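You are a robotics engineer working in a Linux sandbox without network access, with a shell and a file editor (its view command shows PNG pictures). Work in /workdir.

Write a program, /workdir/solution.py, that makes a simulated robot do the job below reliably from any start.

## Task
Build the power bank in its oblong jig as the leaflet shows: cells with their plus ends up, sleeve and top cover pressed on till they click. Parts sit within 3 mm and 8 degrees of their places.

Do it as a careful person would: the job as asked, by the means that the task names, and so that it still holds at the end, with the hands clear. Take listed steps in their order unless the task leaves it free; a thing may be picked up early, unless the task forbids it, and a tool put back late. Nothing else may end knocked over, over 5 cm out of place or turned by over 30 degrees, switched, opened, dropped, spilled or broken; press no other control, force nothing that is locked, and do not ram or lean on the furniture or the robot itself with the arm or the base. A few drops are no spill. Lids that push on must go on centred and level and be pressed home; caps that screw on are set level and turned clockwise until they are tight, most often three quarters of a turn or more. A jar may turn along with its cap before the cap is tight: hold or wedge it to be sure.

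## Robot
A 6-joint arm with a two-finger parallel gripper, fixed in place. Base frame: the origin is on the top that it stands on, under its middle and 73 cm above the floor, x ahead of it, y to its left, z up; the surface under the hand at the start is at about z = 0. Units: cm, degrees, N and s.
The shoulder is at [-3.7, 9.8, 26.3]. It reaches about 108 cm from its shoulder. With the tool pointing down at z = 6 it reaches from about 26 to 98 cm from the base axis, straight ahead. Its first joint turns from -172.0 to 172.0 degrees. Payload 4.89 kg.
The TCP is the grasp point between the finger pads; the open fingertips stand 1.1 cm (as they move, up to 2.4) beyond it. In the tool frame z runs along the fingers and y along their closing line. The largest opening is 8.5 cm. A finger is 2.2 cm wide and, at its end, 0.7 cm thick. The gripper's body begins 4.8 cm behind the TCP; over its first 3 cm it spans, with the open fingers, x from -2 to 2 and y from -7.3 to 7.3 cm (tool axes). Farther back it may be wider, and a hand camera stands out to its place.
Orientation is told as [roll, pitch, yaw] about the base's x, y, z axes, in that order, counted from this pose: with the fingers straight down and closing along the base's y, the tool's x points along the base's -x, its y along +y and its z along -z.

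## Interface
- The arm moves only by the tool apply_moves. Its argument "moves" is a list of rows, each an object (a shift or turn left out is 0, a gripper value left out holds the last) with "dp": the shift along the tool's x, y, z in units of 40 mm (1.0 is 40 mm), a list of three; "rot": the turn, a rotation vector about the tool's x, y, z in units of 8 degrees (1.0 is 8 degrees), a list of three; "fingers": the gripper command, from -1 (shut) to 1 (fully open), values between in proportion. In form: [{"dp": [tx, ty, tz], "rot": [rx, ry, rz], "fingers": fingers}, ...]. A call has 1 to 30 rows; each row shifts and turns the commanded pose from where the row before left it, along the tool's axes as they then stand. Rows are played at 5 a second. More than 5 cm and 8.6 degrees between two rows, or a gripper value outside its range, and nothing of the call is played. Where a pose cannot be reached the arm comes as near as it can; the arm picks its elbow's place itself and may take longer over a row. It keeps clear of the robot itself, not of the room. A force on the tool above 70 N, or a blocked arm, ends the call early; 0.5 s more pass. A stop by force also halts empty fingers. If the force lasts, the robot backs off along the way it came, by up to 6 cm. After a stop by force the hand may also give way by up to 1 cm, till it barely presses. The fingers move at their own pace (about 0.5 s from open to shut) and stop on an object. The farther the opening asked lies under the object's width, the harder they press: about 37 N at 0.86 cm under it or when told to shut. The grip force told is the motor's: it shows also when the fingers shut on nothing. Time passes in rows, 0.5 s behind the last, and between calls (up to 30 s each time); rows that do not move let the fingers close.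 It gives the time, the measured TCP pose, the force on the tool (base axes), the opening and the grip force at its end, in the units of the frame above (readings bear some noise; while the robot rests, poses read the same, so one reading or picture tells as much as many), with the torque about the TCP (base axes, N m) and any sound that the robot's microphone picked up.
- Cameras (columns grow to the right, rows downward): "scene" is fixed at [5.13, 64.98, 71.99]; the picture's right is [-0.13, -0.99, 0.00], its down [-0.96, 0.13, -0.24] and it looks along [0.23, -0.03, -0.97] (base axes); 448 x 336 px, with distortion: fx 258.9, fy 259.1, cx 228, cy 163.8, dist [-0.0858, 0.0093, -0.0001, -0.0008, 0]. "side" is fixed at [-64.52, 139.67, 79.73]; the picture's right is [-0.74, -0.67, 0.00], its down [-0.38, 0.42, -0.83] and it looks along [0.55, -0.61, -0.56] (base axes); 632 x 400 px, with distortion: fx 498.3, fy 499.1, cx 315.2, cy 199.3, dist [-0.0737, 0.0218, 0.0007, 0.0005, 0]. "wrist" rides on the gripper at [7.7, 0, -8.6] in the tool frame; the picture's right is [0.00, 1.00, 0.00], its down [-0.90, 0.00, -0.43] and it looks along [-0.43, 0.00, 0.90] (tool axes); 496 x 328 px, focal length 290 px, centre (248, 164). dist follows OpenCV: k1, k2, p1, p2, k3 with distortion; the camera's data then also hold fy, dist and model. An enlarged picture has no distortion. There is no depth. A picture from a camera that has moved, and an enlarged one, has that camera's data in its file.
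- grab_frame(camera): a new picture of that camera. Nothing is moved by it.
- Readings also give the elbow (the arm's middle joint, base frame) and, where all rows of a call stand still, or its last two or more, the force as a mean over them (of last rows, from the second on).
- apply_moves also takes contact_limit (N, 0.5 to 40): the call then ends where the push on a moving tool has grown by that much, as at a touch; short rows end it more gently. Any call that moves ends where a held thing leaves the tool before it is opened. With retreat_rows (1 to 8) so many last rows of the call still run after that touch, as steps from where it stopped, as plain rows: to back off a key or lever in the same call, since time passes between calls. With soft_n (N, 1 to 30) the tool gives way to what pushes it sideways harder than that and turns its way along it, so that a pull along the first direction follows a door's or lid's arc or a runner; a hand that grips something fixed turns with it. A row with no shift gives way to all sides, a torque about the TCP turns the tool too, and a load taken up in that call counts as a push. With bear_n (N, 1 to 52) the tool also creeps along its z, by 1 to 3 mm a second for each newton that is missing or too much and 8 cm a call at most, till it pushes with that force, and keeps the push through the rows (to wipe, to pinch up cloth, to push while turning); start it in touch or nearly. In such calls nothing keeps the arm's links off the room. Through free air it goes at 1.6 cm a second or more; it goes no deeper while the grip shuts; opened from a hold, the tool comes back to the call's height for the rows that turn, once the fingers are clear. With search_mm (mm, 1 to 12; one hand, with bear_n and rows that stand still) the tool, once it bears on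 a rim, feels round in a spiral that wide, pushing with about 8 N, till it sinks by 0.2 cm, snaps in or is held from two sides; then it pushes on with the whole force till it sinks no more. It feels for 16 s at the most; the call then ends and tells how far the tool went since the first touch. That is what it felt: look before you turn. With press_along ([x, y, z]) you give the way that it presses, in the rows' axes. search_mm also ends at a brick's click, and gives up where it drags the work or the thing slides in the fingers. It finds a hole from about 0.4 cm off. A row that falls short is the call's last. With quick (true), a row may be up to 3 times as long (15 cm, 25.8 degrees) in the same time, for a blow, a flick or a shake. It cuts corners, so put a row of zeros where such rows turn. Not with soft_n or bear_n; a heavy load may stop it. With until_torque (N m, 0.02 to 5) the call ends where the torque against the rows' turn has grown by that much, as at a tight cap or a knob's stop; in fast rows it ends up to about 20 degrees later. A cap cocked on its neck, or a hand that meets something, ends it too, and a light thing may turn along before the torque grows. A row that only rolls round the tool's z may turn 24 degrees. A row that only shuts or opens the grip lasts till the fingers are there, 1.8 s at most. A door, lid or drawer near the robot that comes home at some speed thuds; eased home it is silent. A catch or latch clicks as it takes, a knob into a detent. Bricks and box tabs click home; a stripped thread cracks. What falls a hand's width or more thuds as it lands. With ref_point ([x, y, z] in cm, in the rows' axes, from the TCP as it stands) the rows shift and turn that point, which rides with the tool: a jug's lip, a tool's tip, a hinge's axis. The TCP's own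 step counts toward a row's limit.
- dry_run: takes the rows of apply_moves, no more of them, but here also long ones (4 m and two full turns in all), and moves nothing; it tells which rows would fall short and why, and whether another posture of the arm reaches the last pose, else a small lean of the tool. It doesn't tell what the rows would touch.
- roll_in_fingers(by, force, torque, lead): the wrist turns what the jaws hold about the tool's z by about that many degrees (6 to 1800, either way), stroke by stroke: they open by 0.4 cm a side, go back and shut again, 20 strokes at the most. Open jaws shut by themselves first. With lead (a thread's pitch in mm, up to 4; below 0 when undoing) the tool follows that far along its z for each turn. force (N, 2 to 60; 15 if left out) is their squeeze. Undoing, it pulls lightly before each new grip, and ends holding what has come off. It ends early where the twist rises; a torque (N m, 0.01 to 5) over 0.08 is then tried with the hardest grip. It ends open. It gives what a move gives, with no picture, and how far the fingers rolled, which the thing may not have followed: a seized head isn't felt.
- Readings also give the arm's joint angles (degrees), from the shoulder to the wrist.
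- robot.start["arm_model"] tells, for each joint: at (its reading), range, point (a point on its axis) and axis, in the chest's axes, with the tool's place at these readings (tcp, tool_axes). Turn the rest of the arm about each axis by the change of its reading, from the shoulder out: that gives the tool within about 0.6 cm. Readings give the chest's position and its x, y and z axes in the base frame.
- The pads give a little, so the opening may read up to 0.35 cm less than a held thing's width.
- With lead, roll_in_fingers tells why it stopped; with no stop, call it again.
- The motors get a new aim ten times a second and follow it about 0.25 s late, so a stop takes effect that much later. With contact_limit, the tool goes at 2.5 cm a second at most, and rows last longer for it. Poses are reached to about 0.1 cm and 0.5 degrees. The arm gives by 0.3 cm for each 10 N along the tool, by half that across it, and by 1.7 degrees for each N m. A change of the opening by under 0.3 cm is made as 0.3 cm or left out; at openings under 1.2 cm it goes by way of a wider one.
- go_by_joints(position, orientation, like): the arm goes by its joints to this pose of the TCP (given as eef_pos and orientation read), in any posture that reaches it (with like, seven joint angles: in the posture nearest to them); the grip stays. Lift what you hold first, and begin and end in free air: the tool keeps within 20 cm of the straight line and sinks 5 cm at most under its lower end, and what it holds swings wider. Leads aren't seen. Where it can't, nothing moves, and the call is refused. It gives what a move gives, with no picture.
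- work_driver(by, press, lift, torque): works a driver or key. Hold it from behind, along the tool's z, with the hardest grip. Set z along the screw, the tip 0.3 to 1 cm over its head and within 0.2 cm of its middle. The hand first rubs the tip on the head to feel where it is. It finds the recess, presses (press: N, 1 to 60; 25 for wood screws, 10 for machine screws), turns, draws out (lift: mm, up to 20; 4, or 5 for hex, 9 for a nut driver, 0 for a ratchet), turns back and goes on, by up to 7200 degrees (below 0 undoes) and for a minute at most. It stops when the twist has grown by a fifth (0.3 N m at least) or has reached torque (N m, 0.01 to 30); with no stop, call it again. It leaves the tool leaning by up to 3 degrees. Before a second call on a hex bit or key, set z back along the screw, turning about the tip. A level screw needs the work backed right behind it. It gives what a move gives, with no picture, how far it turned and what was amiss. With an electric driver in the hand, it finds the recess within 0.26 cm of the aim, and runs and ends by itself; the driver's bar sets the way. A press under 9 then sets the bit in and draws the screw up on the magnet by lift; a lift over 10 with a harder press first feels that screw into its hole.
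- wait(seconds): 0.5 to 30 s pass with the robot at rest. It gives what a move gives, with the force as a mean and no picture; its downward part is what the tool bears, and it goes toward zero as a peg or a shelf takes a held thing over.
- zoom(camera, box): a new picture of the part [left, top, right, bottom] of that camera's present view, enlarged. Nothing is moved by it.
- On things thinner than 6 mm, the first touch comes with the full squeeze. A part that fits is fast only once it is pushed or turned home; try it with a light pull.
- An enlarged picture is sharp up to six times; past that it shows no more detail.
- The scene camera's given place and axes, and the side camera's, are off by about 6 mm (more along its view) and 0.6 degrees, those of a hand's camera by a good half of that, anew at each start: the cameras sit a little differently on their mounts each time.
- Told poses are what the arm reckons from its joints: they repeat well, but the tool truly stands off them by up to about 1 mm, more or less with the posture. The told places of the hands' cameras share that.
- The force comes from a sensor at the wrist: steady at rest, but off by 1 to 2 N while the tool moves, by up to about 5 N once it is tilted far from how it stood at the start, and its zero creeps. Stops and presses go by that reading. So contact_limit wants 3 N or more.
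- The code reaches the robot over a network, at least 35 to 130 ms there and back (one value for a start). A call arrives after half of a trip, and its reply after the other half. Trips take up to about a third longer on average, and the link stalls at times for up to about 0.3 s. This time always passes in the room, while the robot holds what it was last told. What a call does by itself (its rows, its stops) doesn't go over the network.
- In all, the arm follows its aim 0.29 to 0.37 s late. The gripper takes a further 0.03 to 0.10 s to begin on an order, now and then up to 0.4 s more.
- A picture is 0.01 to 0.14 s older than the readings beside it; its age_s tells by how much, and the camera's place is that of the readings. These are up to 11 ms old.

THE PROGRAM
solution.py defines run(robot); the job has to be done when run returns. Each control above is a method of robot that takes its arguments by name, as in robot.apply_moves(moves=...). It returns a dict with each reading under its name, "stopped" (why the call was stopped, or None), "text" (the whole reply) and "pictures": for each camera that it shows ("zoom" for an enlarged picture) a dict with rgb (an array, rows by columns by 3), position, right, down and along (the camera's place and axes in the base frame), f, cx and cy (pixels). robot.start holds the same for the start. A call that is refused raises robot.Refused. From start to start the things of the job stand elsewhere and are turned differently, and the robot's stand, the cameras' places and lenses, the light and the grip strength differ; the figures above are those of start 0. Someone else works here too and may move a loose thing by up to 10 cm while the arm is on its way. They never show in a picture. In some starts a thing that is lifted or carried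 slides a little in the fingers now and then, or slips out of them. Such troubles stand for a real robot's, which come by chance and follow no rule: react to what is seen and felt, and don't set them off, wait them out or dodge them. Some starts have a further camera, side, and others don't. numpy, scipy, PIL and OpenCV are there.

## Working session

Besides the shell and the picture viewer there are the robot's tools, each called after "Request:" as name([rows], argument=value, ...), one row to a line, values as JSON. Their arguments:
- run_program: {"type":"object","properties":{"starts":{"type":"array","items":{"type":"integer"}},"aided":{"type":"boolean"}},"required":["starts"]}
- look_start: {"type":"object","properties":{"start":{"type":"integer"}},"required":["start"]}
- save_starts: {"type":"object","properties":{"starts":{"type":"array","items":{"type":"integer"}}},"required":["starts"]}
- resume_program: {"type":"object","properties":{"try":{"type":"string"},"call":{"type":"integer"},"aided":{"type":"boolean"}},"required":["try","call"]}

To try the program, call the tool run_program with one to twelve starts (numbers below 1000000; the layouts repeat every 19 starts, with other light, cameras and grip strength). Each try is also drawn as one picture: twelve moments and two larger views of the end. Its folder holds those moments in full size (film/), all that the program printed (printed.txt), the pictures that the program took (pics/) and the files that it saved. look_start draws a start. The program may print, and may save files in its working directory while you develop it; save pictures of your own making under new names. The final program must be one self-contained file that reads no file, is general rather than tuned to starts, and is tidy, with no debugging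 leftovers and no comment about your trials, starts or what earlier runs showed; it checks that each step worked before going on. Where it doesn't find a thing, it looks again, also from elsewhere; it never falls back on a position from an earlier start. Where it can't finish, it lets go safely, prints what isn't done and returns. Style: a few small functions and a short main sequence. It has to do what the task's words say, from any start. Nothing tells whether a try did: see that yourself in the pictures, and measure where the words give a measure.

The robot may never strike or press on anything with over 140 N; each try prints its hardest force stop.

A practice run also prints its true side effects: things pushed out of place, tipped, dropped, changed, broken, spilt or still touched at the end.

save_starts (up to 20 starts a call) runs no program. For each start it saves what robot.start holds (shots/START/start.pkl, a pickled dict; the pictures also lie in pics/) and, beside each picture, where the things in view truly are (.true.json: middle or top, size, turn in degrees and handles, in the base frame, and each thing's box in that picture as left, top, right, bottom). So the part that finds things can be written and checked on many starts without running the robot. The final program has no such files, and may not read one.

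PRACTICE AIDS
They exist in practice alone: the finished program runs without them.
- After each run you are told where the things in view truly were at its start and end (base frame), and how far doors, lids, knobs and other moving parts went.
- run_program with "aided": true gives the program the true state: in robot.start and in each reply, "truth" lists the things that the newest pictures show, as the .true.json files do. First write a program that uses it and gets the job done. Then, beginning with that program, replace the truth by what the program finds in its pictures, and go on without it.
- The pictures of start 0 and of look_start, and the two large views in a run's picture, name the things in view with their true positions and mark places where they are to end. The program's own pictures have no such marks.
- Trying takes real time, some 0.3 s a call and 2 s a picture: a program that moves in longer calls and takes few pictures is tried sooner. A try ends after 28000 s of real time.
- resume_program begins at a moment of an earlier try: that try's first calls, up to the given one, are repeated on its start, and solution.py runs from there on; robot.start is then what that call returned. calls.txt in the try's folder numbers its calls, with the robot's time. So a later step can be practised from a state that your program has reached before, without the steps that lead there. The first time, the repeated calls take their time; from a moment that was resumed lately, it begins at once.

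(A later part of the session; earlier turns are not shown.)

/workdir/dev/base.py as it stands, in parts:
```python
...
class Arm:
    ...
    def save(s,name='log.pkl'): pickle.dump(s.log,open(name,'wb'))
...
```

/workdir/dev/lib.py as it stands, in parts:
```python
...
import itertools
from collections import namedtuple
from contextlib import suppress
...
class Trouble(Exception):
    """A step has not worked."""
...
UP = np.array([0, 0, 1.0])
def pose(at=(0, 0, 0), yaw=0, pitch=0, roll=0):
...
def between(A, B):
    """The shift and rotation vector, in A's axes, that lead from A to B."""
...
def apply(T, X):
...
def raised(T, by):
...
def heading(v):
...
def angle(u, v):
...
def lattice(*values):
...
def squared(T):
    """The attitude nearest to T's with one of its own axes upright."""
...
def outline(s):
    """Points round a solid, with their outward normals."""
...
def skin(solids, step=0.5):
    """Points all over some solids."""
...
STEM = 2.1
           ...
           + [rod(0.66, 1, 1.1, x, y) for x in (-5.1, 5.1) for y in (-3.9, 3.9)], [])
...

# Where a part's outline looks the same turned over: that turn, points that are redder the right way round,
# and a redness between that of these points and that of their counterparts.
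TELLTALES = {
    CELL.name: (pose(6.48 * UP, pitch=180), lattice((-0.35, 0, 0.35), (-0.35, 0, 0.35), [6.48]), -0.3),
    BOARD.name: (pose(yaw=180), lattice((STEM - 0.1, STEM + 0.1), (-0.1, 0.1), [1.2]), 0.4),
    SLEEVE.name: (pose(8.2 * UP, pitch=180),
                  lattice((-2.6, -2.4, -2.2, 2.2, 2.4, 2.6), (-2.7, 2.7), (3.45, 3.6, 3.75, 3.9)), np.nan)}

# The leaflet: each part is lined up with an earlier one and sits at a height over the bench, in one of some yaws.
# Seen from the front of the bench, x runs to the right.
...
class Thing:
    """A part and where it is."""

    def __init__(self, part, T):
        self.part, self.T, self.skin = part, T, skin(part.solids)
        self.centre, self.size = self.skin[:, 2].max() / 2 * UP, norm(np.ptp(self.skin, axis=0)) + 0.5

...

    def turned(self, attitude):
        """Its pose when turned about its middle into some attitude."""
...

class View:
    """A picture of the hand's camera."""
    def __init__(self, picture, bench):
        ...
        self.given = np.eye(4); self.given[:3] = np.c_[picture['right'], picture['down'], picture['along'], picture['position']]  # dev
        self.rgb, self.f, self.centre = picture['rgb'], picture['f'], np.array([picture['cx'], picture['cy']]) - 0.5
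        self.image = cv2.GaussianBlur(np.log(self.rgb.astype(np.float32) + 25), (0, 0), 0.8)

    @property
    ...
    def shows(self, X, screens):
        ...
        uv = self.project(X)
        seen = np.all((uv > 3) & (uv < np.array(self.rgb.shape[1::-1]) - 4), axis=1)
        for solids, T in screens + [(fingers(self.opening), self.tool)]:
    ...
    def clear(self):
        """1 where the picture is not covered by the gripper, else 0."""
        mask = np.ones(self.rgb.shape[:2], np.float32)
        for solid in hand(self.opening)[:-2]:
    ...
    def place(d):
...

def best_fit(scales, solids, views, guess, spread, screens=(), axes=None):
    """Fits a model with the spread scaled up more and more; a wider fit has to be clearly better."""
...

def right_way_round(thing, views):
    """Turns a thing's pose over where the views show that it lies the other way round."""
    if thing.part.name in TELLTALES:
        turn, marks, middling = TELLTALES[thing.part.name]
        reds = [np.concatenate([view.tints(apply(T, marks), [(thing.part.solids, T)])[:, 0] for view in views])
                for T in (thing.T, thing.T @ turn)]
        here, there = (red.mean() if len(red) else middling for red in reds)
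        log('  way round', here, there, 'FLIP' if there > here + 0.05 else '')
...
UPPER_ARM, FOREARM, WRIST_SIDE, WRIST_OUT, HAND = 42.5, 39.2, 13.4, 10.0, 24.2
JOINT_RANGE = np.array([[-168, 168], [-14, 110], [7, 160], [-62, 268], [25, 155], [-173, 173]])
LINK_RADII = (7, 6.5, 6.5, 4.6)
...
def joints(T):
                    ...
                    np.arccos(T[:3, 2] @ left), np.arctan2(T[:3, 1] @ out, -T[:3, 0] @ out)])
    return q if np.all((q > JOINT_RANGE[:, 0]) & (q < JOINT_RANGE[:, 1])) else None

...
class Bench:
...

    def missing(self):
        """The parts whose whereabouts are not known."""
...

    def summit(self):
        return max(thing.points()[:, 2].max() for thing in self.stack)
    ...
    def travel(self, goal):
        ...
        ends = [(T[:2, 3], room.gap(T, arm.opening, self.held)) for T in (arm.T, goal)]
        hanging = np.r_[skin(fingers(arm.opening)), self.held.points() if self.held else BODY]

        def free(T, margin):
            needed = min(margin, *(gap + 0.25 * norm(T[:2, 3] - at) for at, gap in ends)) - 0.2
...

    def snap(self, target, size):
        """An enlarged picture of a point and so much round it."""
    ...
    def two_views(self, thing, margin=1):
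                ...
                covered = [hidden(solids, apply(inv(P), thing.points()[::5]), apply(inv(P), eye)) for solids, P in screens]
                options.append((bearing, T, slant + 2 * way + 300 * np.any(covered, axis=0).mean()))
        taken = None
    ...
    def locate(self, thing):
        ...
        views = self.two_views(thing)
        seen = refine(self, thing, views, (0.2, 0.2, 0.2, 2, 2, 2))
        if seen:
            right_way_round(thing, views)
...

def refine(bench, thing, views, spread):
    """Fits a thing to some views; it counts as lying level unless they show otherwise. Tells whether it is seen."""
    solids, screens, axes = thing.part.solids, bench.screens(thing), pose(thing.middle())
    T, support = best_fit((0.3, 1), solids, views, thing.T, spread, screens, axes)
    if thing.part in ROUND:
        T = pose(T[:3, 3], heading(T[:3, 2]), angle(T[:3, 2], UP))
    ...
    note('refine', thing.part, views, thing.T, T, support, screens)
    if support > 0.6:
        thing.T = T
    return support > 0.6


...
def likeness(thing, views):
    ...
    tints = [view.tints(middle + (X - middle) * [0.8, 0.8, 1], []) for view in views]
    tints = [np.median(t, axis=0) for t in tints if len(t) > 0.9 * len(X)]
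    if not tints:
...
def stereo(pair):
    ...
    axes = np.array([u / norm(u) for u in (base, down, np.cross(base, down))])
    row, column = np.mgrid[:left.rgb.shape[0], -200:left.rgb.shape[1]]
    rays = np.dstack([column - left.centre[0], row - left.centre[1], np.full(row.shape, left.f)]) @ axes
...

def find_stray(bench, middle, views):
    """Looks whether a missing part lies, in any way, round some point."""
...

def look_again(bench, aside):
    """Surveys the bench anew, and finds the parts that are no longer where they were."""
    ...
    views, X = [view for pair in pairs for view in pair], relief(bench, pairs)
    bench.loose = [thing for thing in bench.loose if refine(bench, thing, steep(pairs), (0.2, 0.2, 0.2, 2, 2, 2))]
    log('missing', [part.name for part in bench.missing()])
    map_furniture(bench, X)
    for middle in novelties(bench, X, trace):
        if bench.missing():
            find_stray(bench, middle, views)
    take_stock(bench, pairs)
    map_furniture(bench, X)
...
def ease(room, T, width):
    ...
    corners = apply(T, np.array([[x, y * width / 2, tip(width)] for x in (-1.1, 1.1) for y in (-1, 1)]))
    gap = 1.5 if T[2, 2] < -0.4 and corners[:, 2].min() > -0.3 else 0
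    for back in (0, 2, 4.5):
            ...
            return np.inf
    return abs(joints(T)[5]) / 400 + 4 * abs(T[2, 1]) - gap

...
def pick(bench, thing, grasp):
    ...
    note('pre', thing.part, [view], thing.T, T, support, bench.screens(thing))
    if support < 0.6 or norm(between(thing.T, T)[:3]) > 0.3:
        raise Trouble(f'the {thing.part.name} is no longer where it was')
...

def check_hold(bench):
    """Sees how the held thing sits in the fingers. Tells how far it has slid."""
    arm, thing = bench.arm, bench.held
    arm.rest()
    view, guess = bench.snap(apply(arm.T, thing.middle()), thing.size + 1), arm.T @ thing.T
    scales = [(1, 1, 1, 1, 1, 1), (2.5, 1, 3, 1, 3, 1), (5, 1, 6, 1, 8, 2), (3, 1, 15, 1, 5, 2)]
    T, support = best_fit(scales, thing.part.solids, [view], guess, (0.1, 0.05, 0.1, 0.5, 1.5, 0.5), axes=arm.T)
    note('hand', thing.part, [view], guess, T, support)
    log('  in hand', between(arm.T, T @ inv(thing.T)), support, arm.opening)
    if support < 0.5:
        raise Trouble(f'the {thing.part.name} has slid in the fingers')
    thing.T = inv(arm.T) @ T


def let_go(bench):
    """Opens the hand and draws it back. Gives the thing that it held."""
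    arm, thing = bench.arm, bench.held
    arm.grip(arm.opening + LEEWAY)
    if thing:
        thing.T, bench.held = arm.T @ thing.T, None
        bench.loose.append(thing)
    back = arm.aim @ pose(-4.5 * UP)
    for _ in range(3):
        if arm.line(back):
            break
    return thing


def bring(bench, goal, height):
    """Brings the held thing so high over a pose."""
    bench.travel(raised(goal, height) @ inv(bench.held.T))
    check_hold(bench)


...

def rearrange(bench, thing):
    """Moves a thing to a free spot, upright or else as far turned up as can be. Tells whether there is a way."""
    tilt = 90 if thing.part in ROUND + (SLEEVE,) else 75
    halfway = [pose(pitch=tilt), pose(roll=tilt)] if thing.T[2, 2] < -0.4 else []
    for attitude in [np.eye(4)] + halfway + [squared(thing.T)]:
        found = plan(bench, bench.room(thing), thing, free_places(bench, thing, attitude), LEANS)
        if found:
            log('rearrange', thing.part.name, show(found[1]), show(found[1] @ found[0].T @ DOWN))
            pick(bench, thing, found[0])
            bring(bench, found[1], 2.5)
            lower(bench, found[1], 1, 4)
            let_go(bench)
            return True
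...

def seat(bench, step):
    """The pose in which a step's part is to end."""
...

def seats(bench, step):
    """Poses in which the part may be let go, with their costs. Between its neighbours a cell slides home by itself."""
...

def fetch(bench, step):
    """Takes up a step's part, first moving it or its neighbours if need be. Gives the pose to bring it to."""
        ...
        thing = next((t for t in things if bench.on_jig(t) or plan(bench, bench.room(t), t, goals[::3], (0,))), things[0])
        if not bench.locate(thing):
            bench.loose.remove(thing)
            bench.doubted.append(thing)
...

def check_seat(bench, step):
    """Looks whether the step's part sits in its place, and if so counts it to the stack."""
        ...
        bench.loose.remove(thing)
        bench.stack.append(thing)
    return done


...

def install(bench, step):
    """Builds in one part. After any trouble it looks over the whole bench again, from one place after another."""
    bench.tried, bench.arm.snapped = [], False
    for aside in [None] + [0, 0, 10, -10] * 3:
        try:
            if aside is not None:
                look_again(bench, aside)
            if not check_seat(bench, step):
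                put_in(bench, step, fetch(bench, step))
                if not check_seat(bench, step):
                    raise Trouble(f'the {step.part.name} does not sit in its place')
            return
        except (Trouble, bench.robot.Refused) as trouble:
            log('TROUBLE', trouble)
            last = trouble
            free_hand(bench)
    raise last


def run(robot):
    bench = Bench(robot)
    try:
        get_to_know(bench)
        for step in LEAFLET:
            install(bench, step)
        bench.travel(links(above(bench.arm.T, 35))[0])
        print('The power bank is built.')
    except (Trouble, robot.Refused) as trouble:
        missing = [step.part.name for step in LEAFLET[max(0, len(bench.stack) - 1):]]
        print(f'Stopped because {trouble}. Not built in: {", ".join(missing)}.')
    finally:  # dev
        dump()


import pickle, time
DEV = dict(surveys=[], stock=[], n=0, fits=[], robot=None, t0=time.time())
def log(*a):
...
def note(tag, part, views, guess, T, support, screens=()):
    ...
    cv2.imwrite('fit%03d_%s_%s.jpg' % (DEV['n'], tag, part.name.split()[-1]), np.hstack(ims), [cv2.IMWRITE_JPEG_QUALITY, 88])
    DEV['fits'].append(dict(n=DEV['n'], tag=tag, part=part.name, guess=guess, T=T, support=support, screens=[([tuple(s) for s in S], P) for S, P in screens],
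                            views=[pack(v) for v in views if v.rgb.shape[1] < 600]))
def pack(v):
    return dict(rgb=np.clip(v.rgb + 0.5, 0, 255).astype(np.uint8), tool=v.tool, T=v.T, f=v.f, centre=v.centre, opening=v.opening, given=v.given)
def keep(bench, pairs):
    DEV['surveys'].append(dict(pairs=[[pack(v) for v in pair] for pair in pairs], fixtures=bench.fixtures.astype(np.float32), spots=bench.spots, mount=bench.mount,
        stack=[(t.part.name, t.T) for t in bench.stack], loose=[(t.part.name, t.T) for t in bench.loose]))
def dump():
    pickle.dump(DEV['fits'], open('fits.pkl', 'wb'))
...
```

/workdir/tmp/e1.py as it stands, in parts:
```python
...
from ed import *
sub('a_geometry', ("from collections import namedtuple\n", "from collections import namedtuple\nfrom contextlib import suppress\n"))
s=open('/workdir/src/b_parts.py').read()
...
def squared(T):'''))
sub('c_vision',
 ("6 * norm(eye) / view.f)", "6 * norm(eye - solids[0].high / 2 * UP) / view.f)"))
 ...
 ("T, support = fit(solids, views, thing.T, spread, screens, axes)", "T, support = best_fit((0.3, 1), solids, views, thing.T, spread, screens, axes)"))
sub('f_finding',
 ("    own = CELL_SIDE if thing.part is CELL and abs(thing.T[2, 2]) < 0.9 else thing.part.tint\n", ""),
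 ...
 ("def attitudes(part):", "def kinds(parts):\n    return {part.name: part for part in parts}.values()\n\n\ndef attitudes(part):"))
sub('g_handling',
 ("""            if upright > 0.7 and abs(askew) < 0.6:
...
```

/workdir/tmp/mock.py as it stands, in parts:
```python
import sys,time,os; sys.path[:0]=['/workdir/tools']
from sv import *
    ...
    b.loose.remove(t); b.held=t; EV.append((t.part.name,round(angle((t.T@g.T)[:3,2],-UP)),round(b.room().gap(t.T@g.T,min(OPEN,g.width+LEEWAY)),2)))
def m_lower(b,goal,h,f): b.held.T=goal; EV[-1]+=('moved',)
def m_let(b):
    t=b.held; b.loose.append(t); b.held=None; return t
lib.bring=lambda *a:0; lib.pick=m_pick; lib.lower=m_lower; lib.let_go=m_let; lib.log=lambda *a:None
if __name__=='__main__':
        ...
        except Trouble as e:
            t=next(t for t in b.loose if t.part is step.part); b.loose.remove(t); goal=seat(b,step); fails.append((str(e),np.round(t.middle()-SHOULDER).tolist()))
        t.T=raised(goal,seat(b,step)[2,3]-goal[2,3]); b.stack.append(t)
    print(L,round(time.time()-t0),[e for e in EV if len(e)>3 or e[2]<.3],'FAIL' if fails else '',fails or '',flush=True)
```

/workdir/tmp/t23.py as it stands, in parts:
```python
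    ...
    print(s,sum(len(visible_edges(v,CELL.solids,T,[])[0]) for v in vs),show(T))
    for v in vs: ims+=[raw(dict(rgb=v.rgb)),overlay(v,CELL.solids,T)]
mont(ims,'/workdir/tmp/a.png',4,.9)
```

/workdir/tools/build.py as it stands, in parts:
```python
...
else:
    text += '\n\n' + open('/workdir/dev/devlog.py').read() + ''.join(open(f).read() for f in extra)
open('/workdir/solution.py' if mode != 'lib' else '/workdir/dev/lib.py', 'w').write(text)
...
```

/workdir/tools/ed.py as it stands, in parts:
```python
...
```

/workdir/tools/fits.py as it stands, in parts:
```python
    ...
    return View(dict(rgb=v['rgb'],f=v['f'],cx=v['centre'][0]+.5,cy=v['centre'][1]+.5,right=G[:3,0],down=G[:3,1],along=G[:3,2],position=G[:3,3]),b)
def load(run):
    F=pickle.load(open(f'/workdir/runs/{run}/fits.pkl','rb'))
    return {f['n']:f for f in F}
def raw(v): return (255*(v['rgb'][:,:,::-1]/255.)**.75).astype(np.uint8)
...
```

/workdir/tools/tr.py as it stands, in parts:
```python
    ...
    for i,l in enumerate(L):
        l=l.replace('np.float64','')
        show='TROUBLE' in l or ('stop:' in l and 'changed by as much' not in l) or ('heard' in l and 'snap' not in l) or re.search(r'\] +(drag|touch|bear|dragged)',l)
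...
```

```bash
cd /workdir && cat > tmp/e2.py <<'EOF'
import sys,re; sys.path.insert(0,'/workdir/tools')
from ed import *
sub('a_geometry', ("from collections import namedtuple", "from collections import Counter, namedtuple"))
cut('b_parts', "# Where a part's outline", "# The leaflet:", '''# Where a part's outline looks the same turned over: that turn, points that are redder the right way round,
# the axis along which they face, and a redness between that of these points and that of their counterparts.
TELLTALES = {
    CELL.name: (pose(6.48 * UP, pitch=180), lattice((-0.35, 0, 0.35), (-0.35, 0, 0.35), [6.48]), 2, -0.3),
    BOARD.name: (pose(yaw=180), lattice((STEM - 0.1, STEM + 0.1), (-0.1, 0.1), [1.2]), 2, 0.4),
    SLEEVE.name: (pose(8.2 * UP, pitch=180),
                  lattice((-2.6, -2.4, -2.2, 2.2, 2.4, 2.6), (-2.7, 2.7), (3.45, 3.6, 3.75, 3.9)), 1, np.nan)}

''')
sub('b_parts', ('"""A part and where it is."""', '"""A part, where it is, and the step that has built it in."""'),
 ("self.part, self.T, self.skin = part, T, skin(part.solids)", "self.part, self.T, self.skin, self.step = part, T, skin(part.solids), None"),
 ("    def turned(self, attitude):", '''    def facing(self, axis, eye):
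        """How squarely one of its axes lies in the line of sight, from 0 to 1."""
        return abs(np.cos(np.radians(angle(self.T[:3, axis], eye - self.middle()))))

    def turned(self, attitude):'''))
sub('c_vision',
 ("        self.rgb, self.f, self.centre = picture['rgb'], picture['f'], np.array([picture['cx'], picture['cy']]) - 0.5\n        self.image = cv2.GaussianBlur(np.log(self.rgb.astype(np.float32) + 25), (0, 0), 0.8)\n",
  "        self.rgb = np.clip(picture['rgb'] + 0.5, 0, 255).astype(np.uint8)  # dev\n        self.f, self.centre = picture['f'], np.array([picture['cx'], picture['cy']]) - 0.5\n        self.image = cv2.GaussianBlur(np.log(picture['rgb'].astype(np.float32) + 25), (0, 0), 0.8)\n"),
 ("np.array(self.rgb.shape[1::-1])", "np.array(self.image.shape[1::-1])"), ("np.ones(self.rgb.shape[:2]", "np.ones(self.image.shape[:2]"))
cut('c_vision', "def best_fit", "def right_way_round", "")
cut('c_vision', "        turn, marks, middling", "        here, there =", '''        turn, marks, axis, middling = TELLTALES[thing.part.name]
        view = max(views, key=lambda view: thing.facing(axis, view.T[:3, 3]))
        reds = [view.tints(apply(T, marks), [(thing.part.solids, T)])[:, 0] for T in (thing.T, thing.T @ turn)]
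''')
sub('d_arm', ("[[-168, 168], [-14, 110], [7, 160], [-62, 268], [25, 155], [-173, 173]]", "[[-103, 112], [-14, 110], [7, 158], [-62, 230], [28, 144], [-173, 173]]"),
 ("    return q if np.all((q > JOINT_RANGE[:, 0]) & (q < JOINT_RANGE[:, 1])) else None", "    return q if np.all((q > JOINT_RANGE[:, 0]) & (q < JOINT_RANGE[:, 1])) and q[1] + q[2] < 182 else None"))
cut('e_bench', "    def missing(self):", "    def summit", '''    def todo(self):
        return [step for step in LEAFLET if all(thing.step is not step for thing in self.stack)]

    def missing(self):
        """The parts whose whereabouts are not known."""
        parts = [step.part for step in self.todo()]
        for thing in self.loose:
            parts.remove(thing.part)
        return parts

''')
cut('e_bench', "        def free(T, margin)", "    def snap", '''        margin = 5 if self.held and self.held.part is SLEEVE else 2.5

        def pinch(T):
            """How much nearer than the margin the arm comes to anything; infinite where it is too near."""
            gap, fair = room.gap(T, arm.opening, self.held), min(gap + norm(T[:2, 3] - at) / 4 for at, gap in ends)
            floor = min(8, *(apply(end, hanging)[:, 2].min() + norm((T - end)[:2, 3]) for end in (arm.T, goal)))
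            if gap < min(0.5, fair) - 0.2 or apply(T, hanging)[:, 2].min() < floor - 0.5:
                return np.inf
            return max(0, min(margin, fair) - 0.2 - gap)

        best, least = None, np.inf
        for height in (0, 11, 14, 17, 19, 21, 24, 28, 34, 42, 52):
            stops = [arm.q, above(arm.T, height), above(goal, height), joints(goal)]
            if height / 30 < least and all(q is not None for q in stops):
                way = [links(q)[0] for q in sweep(stops)]
                cost = height / 30 + sum(map(pinch, way[1:]))
                if cost < least:
                    best, least = way, cost
        if best is None:
            raise Trouble('there is no free way')
        if least > max(T[2, 3] for T in best) / 30 + 0.3: log('   pinched', least, max(T[2, 3] for T in best))  # dev
        if not arm.play(best + [goal]):
            raise Trouble('the arm was stopped on its way')

''')
sub('e_bench', ("self.held else BODY]\n\n        margin", "self.held else BODY]\n        margin") if False else ("""self.held else BODY]

        margin""", """self.held else BODY]
        margin"""),
 ("                options.append((bearing, T, slant + 2 * way + 300 * np.any(covered, axis=0).mean()))",
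  "                cost = slant + 2 * way + 300 * np.any(covered, axis=0).mean() - 100 * thing.facing(2, eye)\n                options.append((bearing, T, cost))"),
 ("    T, support = best_fit((0.3, 1), solids, views, thing.T, spread, screens, axes)\n",
  "    narrow, wide = (fit(solids, views, thing.T, np.multiply(scale, spread), screens, axes) for scale in (0.3, 1))\n    T, support = wide if wide[1] > narrow[1] + 0.03 else narrow\n"),
 ("""    \"\"\"Fits a thing to some views; it counts as lying level unless they show otherwise. Tells whether it is seen.\"\"\"""",
  """    \"\"\"Fits a thing to some views; it counts as level unless they show otherwise. Gives the share of edges that show.\"\"\""""),
 ("    if support > 0.6:\n        thing.T = T\n    return support > 0.6\n", "    if support > SEEN:\n        thing.T = T\n    return support\n"),
 ("        seen = refine(self, thing, views, (0.2, 0.2, 0.2, 2, 2, 2))\n", "        seen = refine(self, thing, views) > SEEN\n"),
 ("def refine(bench, thing, views, spread):", "def refine(bench, thing, views, spread=(0.2, 0.2, 0.2, 2, 2, 2)):"),
 ("            if support > 0.6:\n                sightings", "            if support > SEEN:\n                sightings"))
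sub('c_vision', ("class View:", "SEEN = 0.6  # the share of a thing's edges that have to show\n\n\nclass View:"))
sub('f_finding', ("np.mgrid[:left.rgb.shape[0], -200:left.rgb.shape[1]]", "np.mgrid[:left.image.shape[0], -200:left.image.shape[1]]"),
 ("    tints = [np.median(t, axis=0) for t in tints if len(t) > 0.9 * len(X)]", "    tints = [np.median(t, axis=0) for t in tints if len(t) > 0.9 * max(map(len, tints))]"),
 ("if refine(bench, thing, steep(pairs), (0.2, 0.2, 0.2, 2, 2, 2))]", "if refine(bench, thing, steep(pairs)) > SEEN]"),
 ("""    for middle in novelties(bench, X, trace):
        if bench.missing():
            find_stray(bench, middle, views)
""", """    look_in_seat(bench)
    find_strays(bench, novelties(bench, X, trace), views)
"""))
cut('f_finding', "def find_stray(", "def look_again", '''def admit(bench, thing, views):
    """Counts a thing to the loose ones if close views show its edges and its colour."""
    score = refine(bench, thing, views) * likeness(thing, views) ** 0.5
    log('  admit', thing.part.name, score, show(thing.T))
    if score > 0.68:
        right_way_round(thing, views)
        bench.loose.append(thing)


def look_in_seat(bench):
    """Looks whether the next part, if it is missing, has fallen into its place."""
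    step = bench.todo()[0]
    if step.part in bench.missing():
        thing = Thing(step.part, bench.seat(step))
        admit(bench, thing, bench.two_views(thing))


def find_strays(bench, middles, views):
    """Looks whether missing parts lie, in any way, round some points: first from afar, then from close by."""
    guesses = []
    for middle, part in itertools.product(middles, kinds(bench.missing())):
        near = sorted(views, key=lambda view: angle(middle - view.T[:3, 3], view.T[:3, 2] - 0.2 * view.T[:3, 1]))[:4]
        thing = Thing(part, pose(middle - Thing(part, pose()).centre))
        guesses.append((search(bench, thing, near) * likeness(thing, near) ** 0.5, thing))
        log('  stray', thing.part.name, guesses[-1][0], show(thing.T))
        if guesses[-1][0] > 0.8 and len(bench.missing()) == 1:
            break
    for score, thing in sorted(guesses, key=lambda entry: -entry[0]):
        alone = all(norm(thing.middle() - t.middle()) > 1.2 for t in bench.loose)
        if score > 0.4 and thing.part in bench.missing() and alone:
            with suppress(Trouble):
                close = bench.two_views(thing, 3)
                search(bench, thing, close)
                admit(bench, thing, close)


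''')
cut('h_main', "def seat(", "def seats", "")
sub('e_bench', ("    def summit(self):", '''    def seat(self, step):
        """The pose in which a step's part is to end."""
        jig, base = self.stack[0], next(thing for thing in self.stack if thing.part is step.base)
        yaw = heading(base.T[:3, 0]) + 180 * (base.T[:3, 0] @ jig.T[:3, 0] < 0)
        return pose((*base.T[:2, 3], jig.T[2, 3] + step.z), yaw) @ pose((step.x, step.y, 0))

    def summit(self):'''))
s=open('/workdir/src/h_main.py').read().replace('seat(bench, step)','bench.seat(step)').replace('check_bench.seat(step)','check_seat(bench, step)'); open('/workdir/src/h_main.py','w').write(s)
cut('g_handling', "def check_hold", "def let_go", '''def check_hold(bench):
    """Sees how the held thing sits in the fingers. Tells whether it has stayed about as it was."""
    arm, thing = bench.arm, bench.held
    arm.rest()
    solids, views = thing.part.solids, [bench.snap(apply(arm.T, thing.middle()), thing.size + 1)]
    fits = [fit(solids, views, arm.T @ thing.T, (0.1, 0.05, 0.1, 0.5, 1.5, 0.5), axes=arm.T)]
    for slide, turn in itertools.product((0, 0.7, 2), (0, -15, 15, -30, 30)) if fits[0][1] < 0.8 else ():
        guess = arm.T @ pose(slide * UP, pitch=turn) @ thing.T
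        T, support = fit(solids, views, guess, (0.3, 0.05, 0.4, 0.5, 6, 1), axes=arm.T)
        fits.append((T, support - 0.15))
    T, support = max(fits, key=lambda entry: entry[1])
    note('hand', thing.part, views, arm.T @ thing.T, T, support)
    log('  in hand', between(arm.T, T @ inv(thing.T)), support, arm.opening)
    if support < 0.5:
        raise Trouble(f'the {thing.part.name} has slid in the fingers')
    moved, thing.T = between(arm.T @ thing.T, T), inv(arm.T) @ T
    return norm(moved[:3]) < 0.6 and norm(moved[3:]) < 4


''')
sub('g_handling', ("""    bench.travel(raised(goal, height) @ inv(bench.held.T))
    check_hold(bench)
""", """    for _ in range(3):
        bench.travel(raised(goal, height) @ inv(bench.held.T))
        if check_hold(bench):
            return
    raise Trouble(f'the {bench.held.part.name} keeps sliding in the fingers')
"""), ("    if support < 0.6 or norm", "    if support < SEEN or norm"))
sub('h_main', ("""        if not bench.locate(thing):
            bench.loose.remove""", """        if step.part in CLICKING and not bench.on_jig(thing):
            check_caps(bench)
        if not bench.locate(thing):
            bench.loose.remove"""),
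 ("def fetch(bench, step):", '''def check_caps(bench):
    """Makes sure that the lens and the push cap are still on their stems."""
    views = bench.two_views(next(thing for thing in bench.stack if thing.part is BOARD))
    for thing in [thing for thing in bench.stack if thing.part in (LENS, PUSHER)]:
        if refine(bench, thing, views) < SEEN or norm((thing.T - bench.seat(thing.step))[:3, 3]) > 0.4:
            bench.stack.remove(thing)
            raise Trouble(f'the {thing.part.name} has come off')


def fetch(bench, step):'''),
 ("""        bench.stack.append(thing)
    return done""", """        bench.stack.append(thing)
        thing.step, bench.tried, bench.arm.snapped = step, [], False
    return done"""))
cut('h_main', "def install(", None, '''def install(bench, step):
    if not check_seat(bench, step):
        put_in(bench, step, fetch(bench, step))
        if not check_seat(bench, step):
            raise Trouble(f'the {step.part.name} does not sit in its place')


def build(bench):
    """Builds in part after part. After any trouble it looks over the whole bench again, from one place after another."""
    setbacks, places, astray = Counter(), itertools.cycle((0, 0, 10, -10)), False
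    while bench.todo():
        step = bench.todo()[0]
        try:
            if astray:
                look_again(bench, next(places))
            install(bench, step)
            astray = False
        except (Trouble, bench.robot.Refused) as trouble:
            log('TROUBLE', trouble)
            free_hand(bench)
            setbacks[LEAFLET.index(step)] += 1
            astray = True
            if max(setbacks.values()) > 12:
                raise trouble


def run(robot):
    bench = Bench(robot)
    try:
        get_to_know(bench)
        build(bench)
        bench.travel(links(above(bench.arm.T, 35))[0])
        print('The power bank is built.')
    except (Trouble, robot.Refused) as trouble:
        print(f'Stopped because {trouble}. Not built in: {", ".join(step.part.name for step in bench.todo())}.')
''')
EOF
python3 tmp/e2.py && python3 - <<'EOF'
s=open('/workdir/dev/devlog.py').read()
s=s.replace("    DEV['fits'].append(dict(","    save('fits.pkl', dict(").replace("    DEV['surveys'].append(dict(","    save('surveys.pkl', dict(")
s=s.replace("rgb=np.clip(v.rgb + 0.5, 0, 255).astype(np.uint8)","rgb=v.rgb")
s=s[:s.index("def dump():")]+"def save(name, entry):\n    with open(name, 'ab') as f: pickle.dump(entry, f)\n"
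s=s.replace("import pickle, time","import pickle, time, warnings, resource\nwarnings.filterwarnings('ignore', 'Gimbal')")
s=s.replace("def keep(bench, pairs):\n","def keep(bench, pairs):\n    log('peak MB', resource.getrusage(0).ru_maxrss // 1024)\n")
open('/workdir/dev/devlog.py','w').write(s)
s=open('/workdir/tools/fits.py').read()
s=s.replace("""    F=pickle.load(open(f'/workdir/runs/{run}/fits.pkl','rb'))
""","""    F=many(f'/workdir/runs/{run}/fits.pkl')
""").replace("def load(run):","""def many(p):
    out=[]; f=open(p,'rb')
    while True:
        try: e=pickle.load(f)
        except (EOFError,pickle.UnpicklingError): return out
        out+= e if isinstance(e,list) else [e]
def load(run):""")
open('/workdir/tools/fits.py','w').write(s)
s=open('/workdir/tmp/mock.py').read()
s=s.replace("goal=seat(b,step)","goal=b.seat(step)").replace("seat(b,step)[2,3]-goal[2,3]); b.stack.append(t)","b.seat(step)[2,3]-goal[2,3]); t.step=step; b.stack.append(t)").replace("lib.bring=lambda *a:0;","lib.bring=lib.check_caps=lambda *a:0;")
open('/workdir/tmp/mock.py','w').write(s)
EOF
python3 tools/build.py lib; cat > tools/names.py <<'EOF'
import ast,sys,builtins,symtable
src=open(sys.argv[1]).read(); top=symtable.symtable(src,'x','exec'); G={s.get_name() for s in top.get_symbols() if s.is_assigned() or s.is_imported() or s.is_namespace()}
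used=set()
def walk(t):
    for s in t.get_symbols():
        n=s.get_name()
        if s.is_referenced() and (s.is_global() or t is top):
            used.add(n)
            if n not in G and not hasattr(builtins,n): print('undefined',n,'in',t.get_name())
        if t is not top and s.is_local() and not s.is_referenced() and n!='_' and not n.startswith('.') and t.get_type()!='class' and not any(n in [f for f in (c.get_frees() if hasattr(c,'get_frees') else [])] for c in t.get_children()): print('unused local',n,'in',t.get_name())
    for c in t.get_children(): walk(c)
walk(top); print('unused globals',G-used)
print('long lines',[i+1 for i,l in enumerate(src.splitlines()) if len(l)>120])
EOF
python3 tools/names.py dev/lib.py | cut -c1-400
```

```text
lib 1367 lines
unused local inner in skin
unused local z in edges
unused local solids in fit
unused local screens in fit
unused local d in measure
unused local reach in measure
unused local marks in right_way_round
unused local view in right_way_round
unused local end in fingers
unused local end in hand
unused local without in room
unused local self in todo
unused local thing in screens
unused local yaw in candidates
unused local middle in likeness
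unused local T in survey
unused local back in face_leaflet
unused local sides in get_to_know
unused local facing in drag
unused local bench in seats
unused globals {'run'}
long lines [222, 280, 432, 450, 535, 629, 686, 701, 715, 860, 962, 984, 1055, 1137, 1227, 1307, 1340, 1349, 1357, 1358, 1364]
```

```bash
cd /workdir && cat > tmp/t35.py <<'EOF'
import sys; sys.path[:0]=['/workdir/tools']
from sv import *
from collections import defaultdict
lib.note=lambda *a:0; lib.log=lambda *a:0
true=defaultdict(list); false=defaultdict(list)
for run in sys.argv[1:]:
  F=load(run); L=open(f'/workdir/runs/{run}/log.txt').read().splitlines()
  placed=[]
  for i,l in enumerate(L):
    if 'PLACED' in l and 'True' in l:
        j=i-1
        while 'fit' not in L[j][:14]: j-=1
        placed.append(int(L[j].split('fit')[1][:3]))
  b=Bench.__new__(Bench); b.loose=[]; b.stack=[Thing(JIG,many(f'/workdir/runs/{run}/surveys.pkl')[0]['stack'][0][1])]
  c=[f for f in F.values() if f['part']=='bottom cap' and f['n'] in placed][0]
  bd=[f for f in F.values() if f['part']=='board' and f['n'] in placed]
  b.stack[0].T=pose((*c['T'][:2,3],0),heading((bd[0] if bd else c)['T'][:3,0]))
  for n in placed:
    f=F[n]; todo=b.todo()
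    if not todo or f['part']!=todo[0].part.name: continue
    step=todo[0]; views=[mkview(v) for v in f['views']]
    t=Thing(step.part,b.seat(step)); s=refine(b,t,views); true[step.part.name].append(round(float(s*likeness(t,views)**.5),2))
    t.T=f['T']; t.step=step; b.stack.append(t)
    if b.todo():
        step=b.todo()[0]; t=Thing(step.part,b.seat(step)); s=refine(b,t,views); false[step.part.name].append((round(float(s),2),round(float(s*likeness(t,views)**.5),2)))
  for f in F.values():
    if f['tag']=='refine' and f['support']>.7 and f['n'] not in placed:
        true[f['part']+' loose'].append(round(float(f['support']*likeness(Thing(PARTS[f['part']],f['T']),[mkview(v) for v in f['views']])**.5),2))
for k in sorted(true): print(k,sorted(true[k])[:7])
for k in false: print('FALSE',k,sorted(false[k])[-5:])
EOF
python3 tmp/t35.py 021_start7 021_start13 021_start5 020_start12 020_start8 > tmp/o1.txt & python3 tmp/t35.py 021_start6 021_start14 020_start10 020_start11 020_start7 > tmp/o2.txt; wait; cat tmp/o1.txt tmp/o2.txt
```

```text
board [0.87, 0.89, 0.9, 0.91, 0.95]
board loose [0.86, 0.87, 0.93, 0.95, 0.95]
bottom cap [0.77, 0.87, 0.88, 0.89, 0.89]
bottom cap loose [0.82, 0.93, 0.95, 0.95, 0.96, 0.97, 0.98]
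cell [0.88, 0.9, 0.9, 0.91, 0.91, 0.92, 0.92]
cell loose [0.74, 0.77, 0.77, 0.82, 0.82, 0.82, 0.86]
contact plate [0.92, 0.93, 0.95, 0.96, 0.99]
contact plate loose [0.9, 0.92, 0.93, 0.94, 0.95, 0.95, 0.96]
lens [0.84, 0.88, 0.92, 0.94, 0.97]
lens loose [0.8, 0.83, 0.91, 0.92, 0.94, 0.96, 0.97]
orange spacer [0.88, 0.91, 0.96, 0.96, 0.96]
orange spacer loose [0.87, 0.96, 0.96, 0.98, 0.98]
push cap [0.9, 0.92, 0.93, 0.94, 0.96]
push cap loose [0.79, 0.86, 0.89, 0.92, 0.92, 0.93, 0.97]
sleeve [0.75, 0.8, 0.82, 0.82, 0.85]
sleeve loose [0.72, 0.75, 0.76, 0.77, 0.77, 0.8, 0.84]
top cover [0.44, 0.87, 0.91, 0.92, 0.94]
top cover loose [0.87, 0.91, 0.91, 0.92, 0.94, 0.94, 0.94]
yellow spacer [0.92, 0.92, 0.93, 0.95, 0.96]
yellow spacer loose [0.82, 0.89, 0.91, 0.92, 0.94, 0.95]
FALSE yellow spacer [(0.27, 0.03), (0.38, 0.05), (0.39, 0.05), (0.39, 0.05), (0.43, 0.04)]
FALSE cell [(0.43, 0.08), (0.43, 0.25), (0.46, 0.07), (0.5, 0.31), (0.53, 0.24)]
FALSE orange spacer [(0.38, 0.15), (0.38, 0.18), (0.39, 0.13), (0.42, 0.12), (0.44, 0.15)]
FALSE contact plate [(0.22, 0.03), (0.23, 0.02), (0.25, 0.03), (0.25, 0.04), (0.36, 0.02)]
FALSE board [(0.52, 0.31), (0.54, 0.23), (0.57, 0.29), (0.57, 0.29), (0.58, 0.22)]
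FALSE lens [(0.36, 0.23), (0.5, 0.19), (0.54, 0.21), (0.56, 0.22), (0.57, 0.34)]
FALSE push cap [(0.0, 0.0), (0.0, 0.0), (0.0, 0.0), (0.0, 0.0), (0.53, 0.03)]
FALSE sleeve [(0.2, 0.11), (0.27, 0.19), (0.28, 0.17), (0.34, 0.26), (0.39, 0.28)]
FALSE top cover [(0.57, 0.55), (0.63, 0.55), (0.73, 0.61), (0.73, 0.62), (0.74, 0.7)]
board [0.89, 0.91, 0.92, 0.93]
board loose [0.84, 0.88, 0.89, 0.91, 0.91, 0.92, 0.92]
bottom cap [0.79, 0.84, 0.88, 0.9, 0.91]
bottom cap loose [0.9, 0.95, 0.96, 0.96, 0.97, 0.98]
cell [0.06, 0.13, 0.45, 0.83, 0.83, 0.85, 0.86]
cell loose [0.71, 0.73, 0.76, 0.76, 0.77, 0.79, 0.8]
contact plate [0.89, 0.92, 0.94, 0.96]
contact plate loose [0.9, 0.9, 0.91, 0.92, 0.93, 0.93, 0.95]
lens [0.85, 0.92, 0.95, 0.96]
lens loose [0.9, 0.93, 0.93]
orange spacer [0.86, 0.89, 0.92, 0.93]
orange spacer loose [0.82, 0.9, 0.92, 0.96, 0.97]
push cap [0.77, 0.9, 0.94, 0.95]
push cap loose [0.71, 0.92, 0.92, 0.94]
sleeve [0.79, 0.81, 0.85, 0.89]
sleeve loose [0.81, 0.83, 0.84, 0.84, 0.88, 0.89, 0.89]
top cover [0.94, 0.96, 0.98, 0.98]
top cover loose [0.86, 0.93, 0.96, 0.97]
yellow spacer [0.84, 0.89, 0.9, 0.92, 0.93]
yellow spacer loose [0.83, 0.85, 0.89, 0.9, 0.91, 0.91, 0.92]
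FALSE yellow spacer [(0.38, 0.04), (0.41, 0.04), (0.44, 0.05), (0.46, 0.05), (0.46, 0.07)]
FALSE cell [(0.56, 0.04), (0.56, 0.35), (0.96, 0.92), (0.96, 0.93), (0.97, 0.94)]
FALSE orange spacer [(0.36, 0.1), (0.37, 0.12), (0.42, 0.14), (0.44, 0.16)]
FALSE contact plate [(0.25, 0.03), (0.25, 0.03), (0.26, 0.04), (0.29, 0.03)]
FALSE board [(0.55, 0.23), (0.56, 0.29), (0.58, 0.24), (0.58, 0.27)]
FALSE lens [(0.33, 0.21), (0.35, 0.2), (0.45, 0.14), (0.47, 0.15)]
FALSE push cap [(0.0, 0.0), (0.0, 0.0), (0.0, 0.0), (0.0, 0.0)]
FALSE sleeve [(0.18, 0.13), (0.24, 0.19), (0.32, 0.28), (0.4, 0.32)]
FALSE top cover [(0.67, 0.63), (0.69, 0.63), (0.74, 0.52), (0.74, 0.69)]
```

```bash
cd /workdir && python3 - <<'EOF'
import sys; sys.path.insert(0,'/workdir/tools')
from ed import *
sub('f_finding', ("    if score > 0.68:", "    if score > (0.8 if thing.part is COVER else 0.68):"),
 ('''if close views show its edges and its colour."""''', '''if close views show its edges and its colour.

    The bar is higher for the cover, since the bare sleeve has the same outline."""'''))
EOF
python3 tools/build.py lib; cat > tmp/drops.py <<'EOF'
import sys; sys.path[:0]=['/workdir/tmp','/workdir/tools']
from mock import *
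import mock
def stable(part):
    t=Thing(part,np.eye(4)); H=ConvexHull(t.skin); out=[]
    c=np.r_[0,0,(part.solids[0].low+part.solids[0].high)/2+(.25 if part is BOARD else 0)]
    rng=np.random.default_rng(0); V=t.skin[H.vertices]-c
    for n in Rotation.random(150,random_state=0).apply(UP):
        for s in np.geomspace(.1,.002,150):   # descend the support function
            v=V[np.argmax(V@n)]; g=v-n*(v@n); n=n-s*g/(norm(g)+1e-9); n/=norm(n)
        if part in ROUND: n=np.r_[np.hypot(n[0],n[1]),0,n[2]]
        n=np.r_[abs(n[:2]),n[2]]
        for o in out:
            if angle(o[0],n)<12: o[1]+=1; break
        else: out.append([n,1])
    res=[]
    for n,k in out:
        R=np.eye(4); R[:3,:3]=Rotation.align_vectors([[0,0,-1]],[n])[0].as_matrix()
        if norm(between(R,squared(R))[3:])<6: R=squared(R)
        if k>=6: res.append((R,k/150))
    return res
if __name__=='__main__':
  rng=np.random.default_rng(int(sys.argv[1])); N=int(sys.argv[2])
  for si in map(int,sys.argv[3:]):
    step=LEAFLET[si]
    for R,share in stable(step.part):
      if R[2,2]>.99: continue
      res=[]; t0=time.time()
      for k in range(N):
        L=int(rng.integers(19)); b=bench_of(L); EV.clear()
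        for s in LEAFLET[:si]:
            t=next(t for t in b.loose if t.part is s.part); b.loose.remove(t); t.T=b.seat(s); t.step=s; b.stack.append(t)
        t=next(t for t in b.loose if t.part is step.part); home=t.middle()
        if step.part is CELL:
            for u in [u for u in b.loose if u.part is CELL and u is not t]: u.part=CELL._replace(name='other')
        for _ in range(200):
            at=(home+(b.stack[0].middle()-home)*rng.uniform(0,1)+rng.normal(size=3)*5)*[1,1,0]
            t.T=pose(at,rng.uniform(0,360))@t.resting(R)
            if b.room(t).tree.query(t.points())[0].min()>.5 and not b.on_jig(t): break
        try: fetch(b,step); r=str(len(EV)-1)+('d' if any(e[0]=='drag' for e in EV) else '')
        except Trouble as e: r='F(L%d r%d %s %d)'%(L,norm((at-SHOULDER)[:2]),str(e).split()[-1],len(EV))
        res.append(r)
      print(step.part.name,'up',R[2,:3].round(2),'share',round(share,2),' '.join(res),round(time.time()-t0),'s',flush=True)
EOF
(timeout 570 python3 tmp/drops.py 1 4 0 1 8 9 > tmp/o1.txt 2>&1 & timeout 570 python3 tmp/drops.py 1 4 7 10 11 12 14 13 > tmp/o2.txt 2>&1; wait; cat tmp/o1.txt tmp/o2.txt)
```

```text
lib 1369 lines
bottom cap up [-0. -0. -1.] share 0.34 2 F(L9 r82 place 7) 3 2 36 s
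bottom cap up [-0. -1.  0.] share 0.12 1 1 1 F(L7 r84 place 7) 8 s
bottom cap up [-1. -0. -0.] share 0.04 2 1 1 1 7 s
yellow spacer up [-0. -1. -0.] share 0.2 2 1 1 1 5 s
yellow spacer up [-0. -0. -1.] share 0.31 3 2 F(L8 r52 place 7) 3 29 s
yellow spacer up [-1. -0. -0.] share 0.12 1 2d 1 2d 7 s
orange spacer up [-0.   -0.87 -0.5 ] share 0.04 F(L7 r65 place 7) F(L12 r70 place 7) F(L15 r77 place 7) F(L16 r77 place 7) 17 s
orange spacer up [-0.23 -0.21 -0.95] share 0.27 3 F(L14 r80 place 7) 2 F(L8 r59 place 7) 21 s
orange spacer up [-0. -1.  0.] share 0.14 F(L5 r73 place 7) F(L5 r80 place 7) F(L6 r70 place 7) F(L2 r60 place 7) 20 s
orange spacer up [-1. -0.  0.] share 0.07 F(L18 r56 place 7) F(L0 r25 place 7) F(L9 r73 place 7) F(L16 r68 place 7) 16 s
contact plate up [-0. -0. -1.] share 0.41 F(L16 r69 place 7) F(L5 r81 place 7) F(L10 r86 place 7) F(L15 r96 place 7) 28 s
cell up [-1.  0.  0.] share 0.99 1 1 1 1 52 s
board up [-0.   -0.76 -0.65] share 0.37 2 2 2 2 16 s
board up [-0.5  -0.03 -0.87] share 0.11 3 2 3 2 29 s
lens up [-1.  0.  0.] share 0.85 2 1 4d 1 24 s
push cap up [-1.  0. -0.] share 0.85 2 1 1 1 23 s
```

```bash
cd /workdir && python3 - <<'EOF'
import sys; sys.path.insert(0,'/workdir/tools')
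from ed import *
sub('d_arm', ("[-62, 230]","[-62, 262]"))
sub('g_handling', ("T[2, 2] < -0.4 and", "T[2, 2] < -0.2 and"))
cut('g_handling', "def rearrange", "            log('rearrange'", '''def rearrange(bench, thing):
    """Moves a thing to a free spot, upright or else as far turned up as can be. Tells whether there is a way.

    A flat thing that is set down on its edge at a slant comes to rest upright."""
    flat = thing.part not in ROUND + (SLEEVE,)
    tilts = [tilt for tilt in ((25, 50, 70, 90) if flat else (90,)) if tilt < angle(thing.T[:3, 2], UP) - 25]
    slants = [[pose(pitch=tilt) @ pose(yaw=yaw) for yaw in range(0, 360, 90)] for tilt in tilts]
    for choices in [[np.eye(4)], *slants, [squared(thing.T)]]:
        places = [place for attitude in choices for place in free_places(bench, thing, attitude)]
        found = plan(bench, bench.room(thing), thing, places, LEANS)
        if found:
''')
s=open('/workdir/tmp/mock.py').read()
s=s.replace("def m_lower(b,goal,h,f): b.held.T=goal; EV[-1]+=('moved',)","""def m_lower(b,goal,h,f):
    t=b.held; t.T=goal; tilt=angle(goal[:3,2],UP); EV[-1]+=('moved',round(tilt))
    if 1<tilt<89: t.T=pose(t.middle()*[1,1,0])@t.resting(squared(t.T) if tilt>60 and t.part is LOWER else pose(yaw=heading(goal[:3,0])))""")
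open('/workdir/tmp/mock.py','w').write(s)
s=open('/workdir/tmp/drops.py').read()
s=s.replace("r=str(len(EV)-1)+('d' if any(e[0]=='drag' for e in EV) else '')","r='/'.join('d' if e[0]=='drag' else str(e[-1]) for e in EV[:-1])")
open('/workdir/tmp/drops.py','w').write(s)
EOF
python3 tools/build.py lib; (timeout 570 python3 tmp/drops.py 1 4 0 1 8 > tmp/o1.txt 2>&1 & timeout 570 python3 tmp/drops.py 1 4 9 10 14 13 > tmp/o2.txt 2>&1; wait; cat tmp/o1.txt tmp/o2.txt)
```

```text
lib 1373 lines
bottom cap up [-0. -0. -1.] share 0.34 70 90/0 70 70/0 25 s
bottom cap up [-0. -1.  0.] share 0.12 0 0 0 25 4 s
bottom cap up [-1. -0. -0.] share 0.04 25 0 0 0 7 s
yellow spacer up [-0. -1. -0.] share 0.2 25 0 0 0 6 s
yellow spacer up [-0. -0. -1.] share 0.31 70/0 70/0 90/0 70/0 28 s
yellow spacer up [-1. -0. -0.] share 0.12 0 d/0 0 d/0 11 s
orange spacer up [-0.   -0.87 -0.5 ] share 0.04 25 25 25 25 7 s
orange spacer up [-0.23 -0.21 -0.95] share 0.27 90/25 50 70 50 25 s
orange spacer up [-0. -1.  0.] share 0.14 25 25 25 25 8 s
orange spacer up [-1. -0.  0.] share 0.07 25 50 25 25 6 s
contact plate up [-0. -0. -1.] share 0.41 70 70 90/25 70 32 s
board up [-0.   -0.76 -0.65] share 0.37 50 25 70 70 19 s
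board up [-0.5  -0.03 -0.87] share 0.11 70 70 50 70 35 s
top cover up [-0. -0. -1.] share 0.42 90/0 70 70 90/0 30 s
top cover up [-0. -1.  0.] share 0.04 25 0 25 25 5 s
sleeve up [-0. -1. -0.] share 0.45 0 F(L11 r79 place 7) 90/0 d/90/0 18 s
sleeve up [-1. -0.  0.] share 0.28 0 0 0 0 2 s
sleeve up [-0. -0. -1.] share 0.13 90/0 90/0 90/0 90/0 11 s
```

```bash
cd /workdir && sed -i "s/str(e).split()\[-1\],len(EV))/str(e).split()[-1],len(EV))+str(EV).replace('np.float64','')+str(show(t.T).round())/" tmp/drops.py && (timeout 570 python3 tmp/drops.py 1 14 13 > tmp/o1.txt 2>&1 & timeout 570 python3 tmp/mock.py 0 1 2 3 4 5 6 7 8 9 10 11 12 13 14 15 16 17 18 > tmp/o2.txt 2>&1; wait; cat tmp/o1.txt tmp/o2.txt | sed 's/np.float64//g')
```

```text
sleeve up [-0. -1. -0.] share 0.45 90/0 0 0 0 0 d/d/d/d/0 0 0 0 0 d/d/d/90/0 90/0 0 0 42 s
sleeve up [-1. -0.  0.] share 0.28 0 0 0 90/0 90/0 d/0 0 0 0 90/0 0 90/0 0 0 15 s
sleeve up [-0. -0. -1.] share 0.13 90/0 90/0 90/0 90/0 90/0 d/90/0 90/0 90/0 90/0 90/0 90/0 90/0 90/0 90/0 51 s
0 36 [('sleeve', 40, (1.87), 'moved', 0)]  
1 49 [('cell', 0, (2.74), 'moved', 0), ('yellow spacer', 35, (2.72), 'moved', 0), ('sleeve', 15, (0.65), 'moved', 0)]  
2 52 [('bottom cap', 0, (0.12)), ('sleeve', 30, (2.85), 'moved', 90), ('sleeve', 15, (6.95), 'moved', 0)]  
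3 50 [('contact plate', 35, (2.2), 'moved', 0), ('drag', 40, 0), ('sleeve', 25, (3.62), 'moved', 90), ('sleeve', 15, (6.95), 'moved', 0)]  
4 40 [('sleeve', 25, (2.16), 'moved', 90), ('sleeve', 15, (6.95), 'moved', 0)]  
5 40 [('sleeve', 25, (2.3), 'moved', 0)]  
6 48 [('yellow spacer', 20, (2.05), 'moved', 0), ('sleeve', 30, (0.65), 'moved', 0)]  
7 32 [('sleeve', 15, (0.45), 'moved', 0)]  
8 38 [('lens', 20, (1.55), 'moved', 0), ('sleeve', 30, (2.54), 'moved', 90), ('sleeve', 15, (5.25), 'moved', 0)]  
9 33 [('sleeve', 15, (5.62), 'moved', 0)]  
10 46 [('drag', 50, 0), ('sleeve', 15, (3.59), 'moved', 0)]  
11 38 [('sleeve', 5, (2.87), 'moved', 90), ('sleeve', 30, (0.18), 'moved', 0)]  
12 45 [('lens', 20, (4.65), 'moved', 0), ('sleeve', 0, (4.26), 'moved', 90), ('sleeve', 15, (0.96), 'moved', 0)]  
```

```bash
cd /workdir && python3 - <<'EOF'
import sys; sys.path.insert(0,'/workdir/tools')
from ed import *
sub('g_handling', ("    return abs(joints(T)[5]) / 400 + 4 * abs(T[2, 1]) - gap", "    return abs(joints(T)[5]) / 400 + 4 * abs(T[2, 1]) + 8 * max(0, T[2, 2] + 0.42) - gap"))
EOF
cat > dev/chaos.py <<'EOF'
CHAOS = dict(rng=None, victims=None, pool=[0, 1, 4, 8, 9, 10, 11, 12, 13, 14], count=4, tilts=(0, 100, 100))
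_put_in = put_in
def put_in(bench, step, goal):
    if CHAOS['rng'] is None:
        CHAOS['rng'] = np.random.default_rng(int(abs(bench.lens['position'][0] * 1000 + bench.lens['rgb'].sum())))
        CHAOS['victims'] = list(CHAOS['rng'].choice(CHAOS['pool'], CHAOS['count'], replace=False)); log('CHAOS victims', CHAOS['victims'])
    rng, arm, k = CHAOS['rng'], bench.arm, LEAFLET.index(step)
    if k in CHAOS['victims']:
        CHAOS['victims'].remove(k); room = bench.room(); tilt = rng.choice(CHAOS['tilts'])
        for n in range(300):
            at = arm.T[:3, 3] + (goal[:3, 3] - arm.T[:3, 3]) * rng.uniform(0.1, 1.2); at[2] = rng.uniform(10, 15) + n / 50
            T = pose(at, heading(at - SHOULDER) + 180 + rng.uniform(-30, 30), tilt) @ DOWN if tilt else pose(at - arm.T[:3, 3]) @ arm.T
            if room.gap(T, arm.opening, bench.held) > 2.5:
                try: bench.travel(T)
                except Trouble as e:
                    if 'free way' in str(e): continue
                    raise
                break
        log('CHAOS drop', step.part.name, tilt, at)
        arm.grip(min(OPEN, arm.opening + 3)); arm.rest(); arm.grip(0)
        raise Trouble('chaos')
    return _put_in(bench, step, goal)
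_look_again = look_again
def look_again(bench, aside):
    _look_again(bench, aside)
    for t in bench.robot.grab_frame(camera='scene').get('truth') or []:
        if isinstance(t, dict) and t.get('tilt', 0) > 5: log('   truth', t['name'], t['centre'], t['tilt'])
EOF
python3 tools/build.py lib; python3 tools/build.py dev dev/chaos.py; rm -rf tmp/src_v4; cp -r src tmp/src_v4; rm -rf runs/0{0,1}[0-9]_*/pics runs/020_*/pics; du -sh runs
```

```text
lib 1373 lines
dev 1400 lines
5.1G	runs
```

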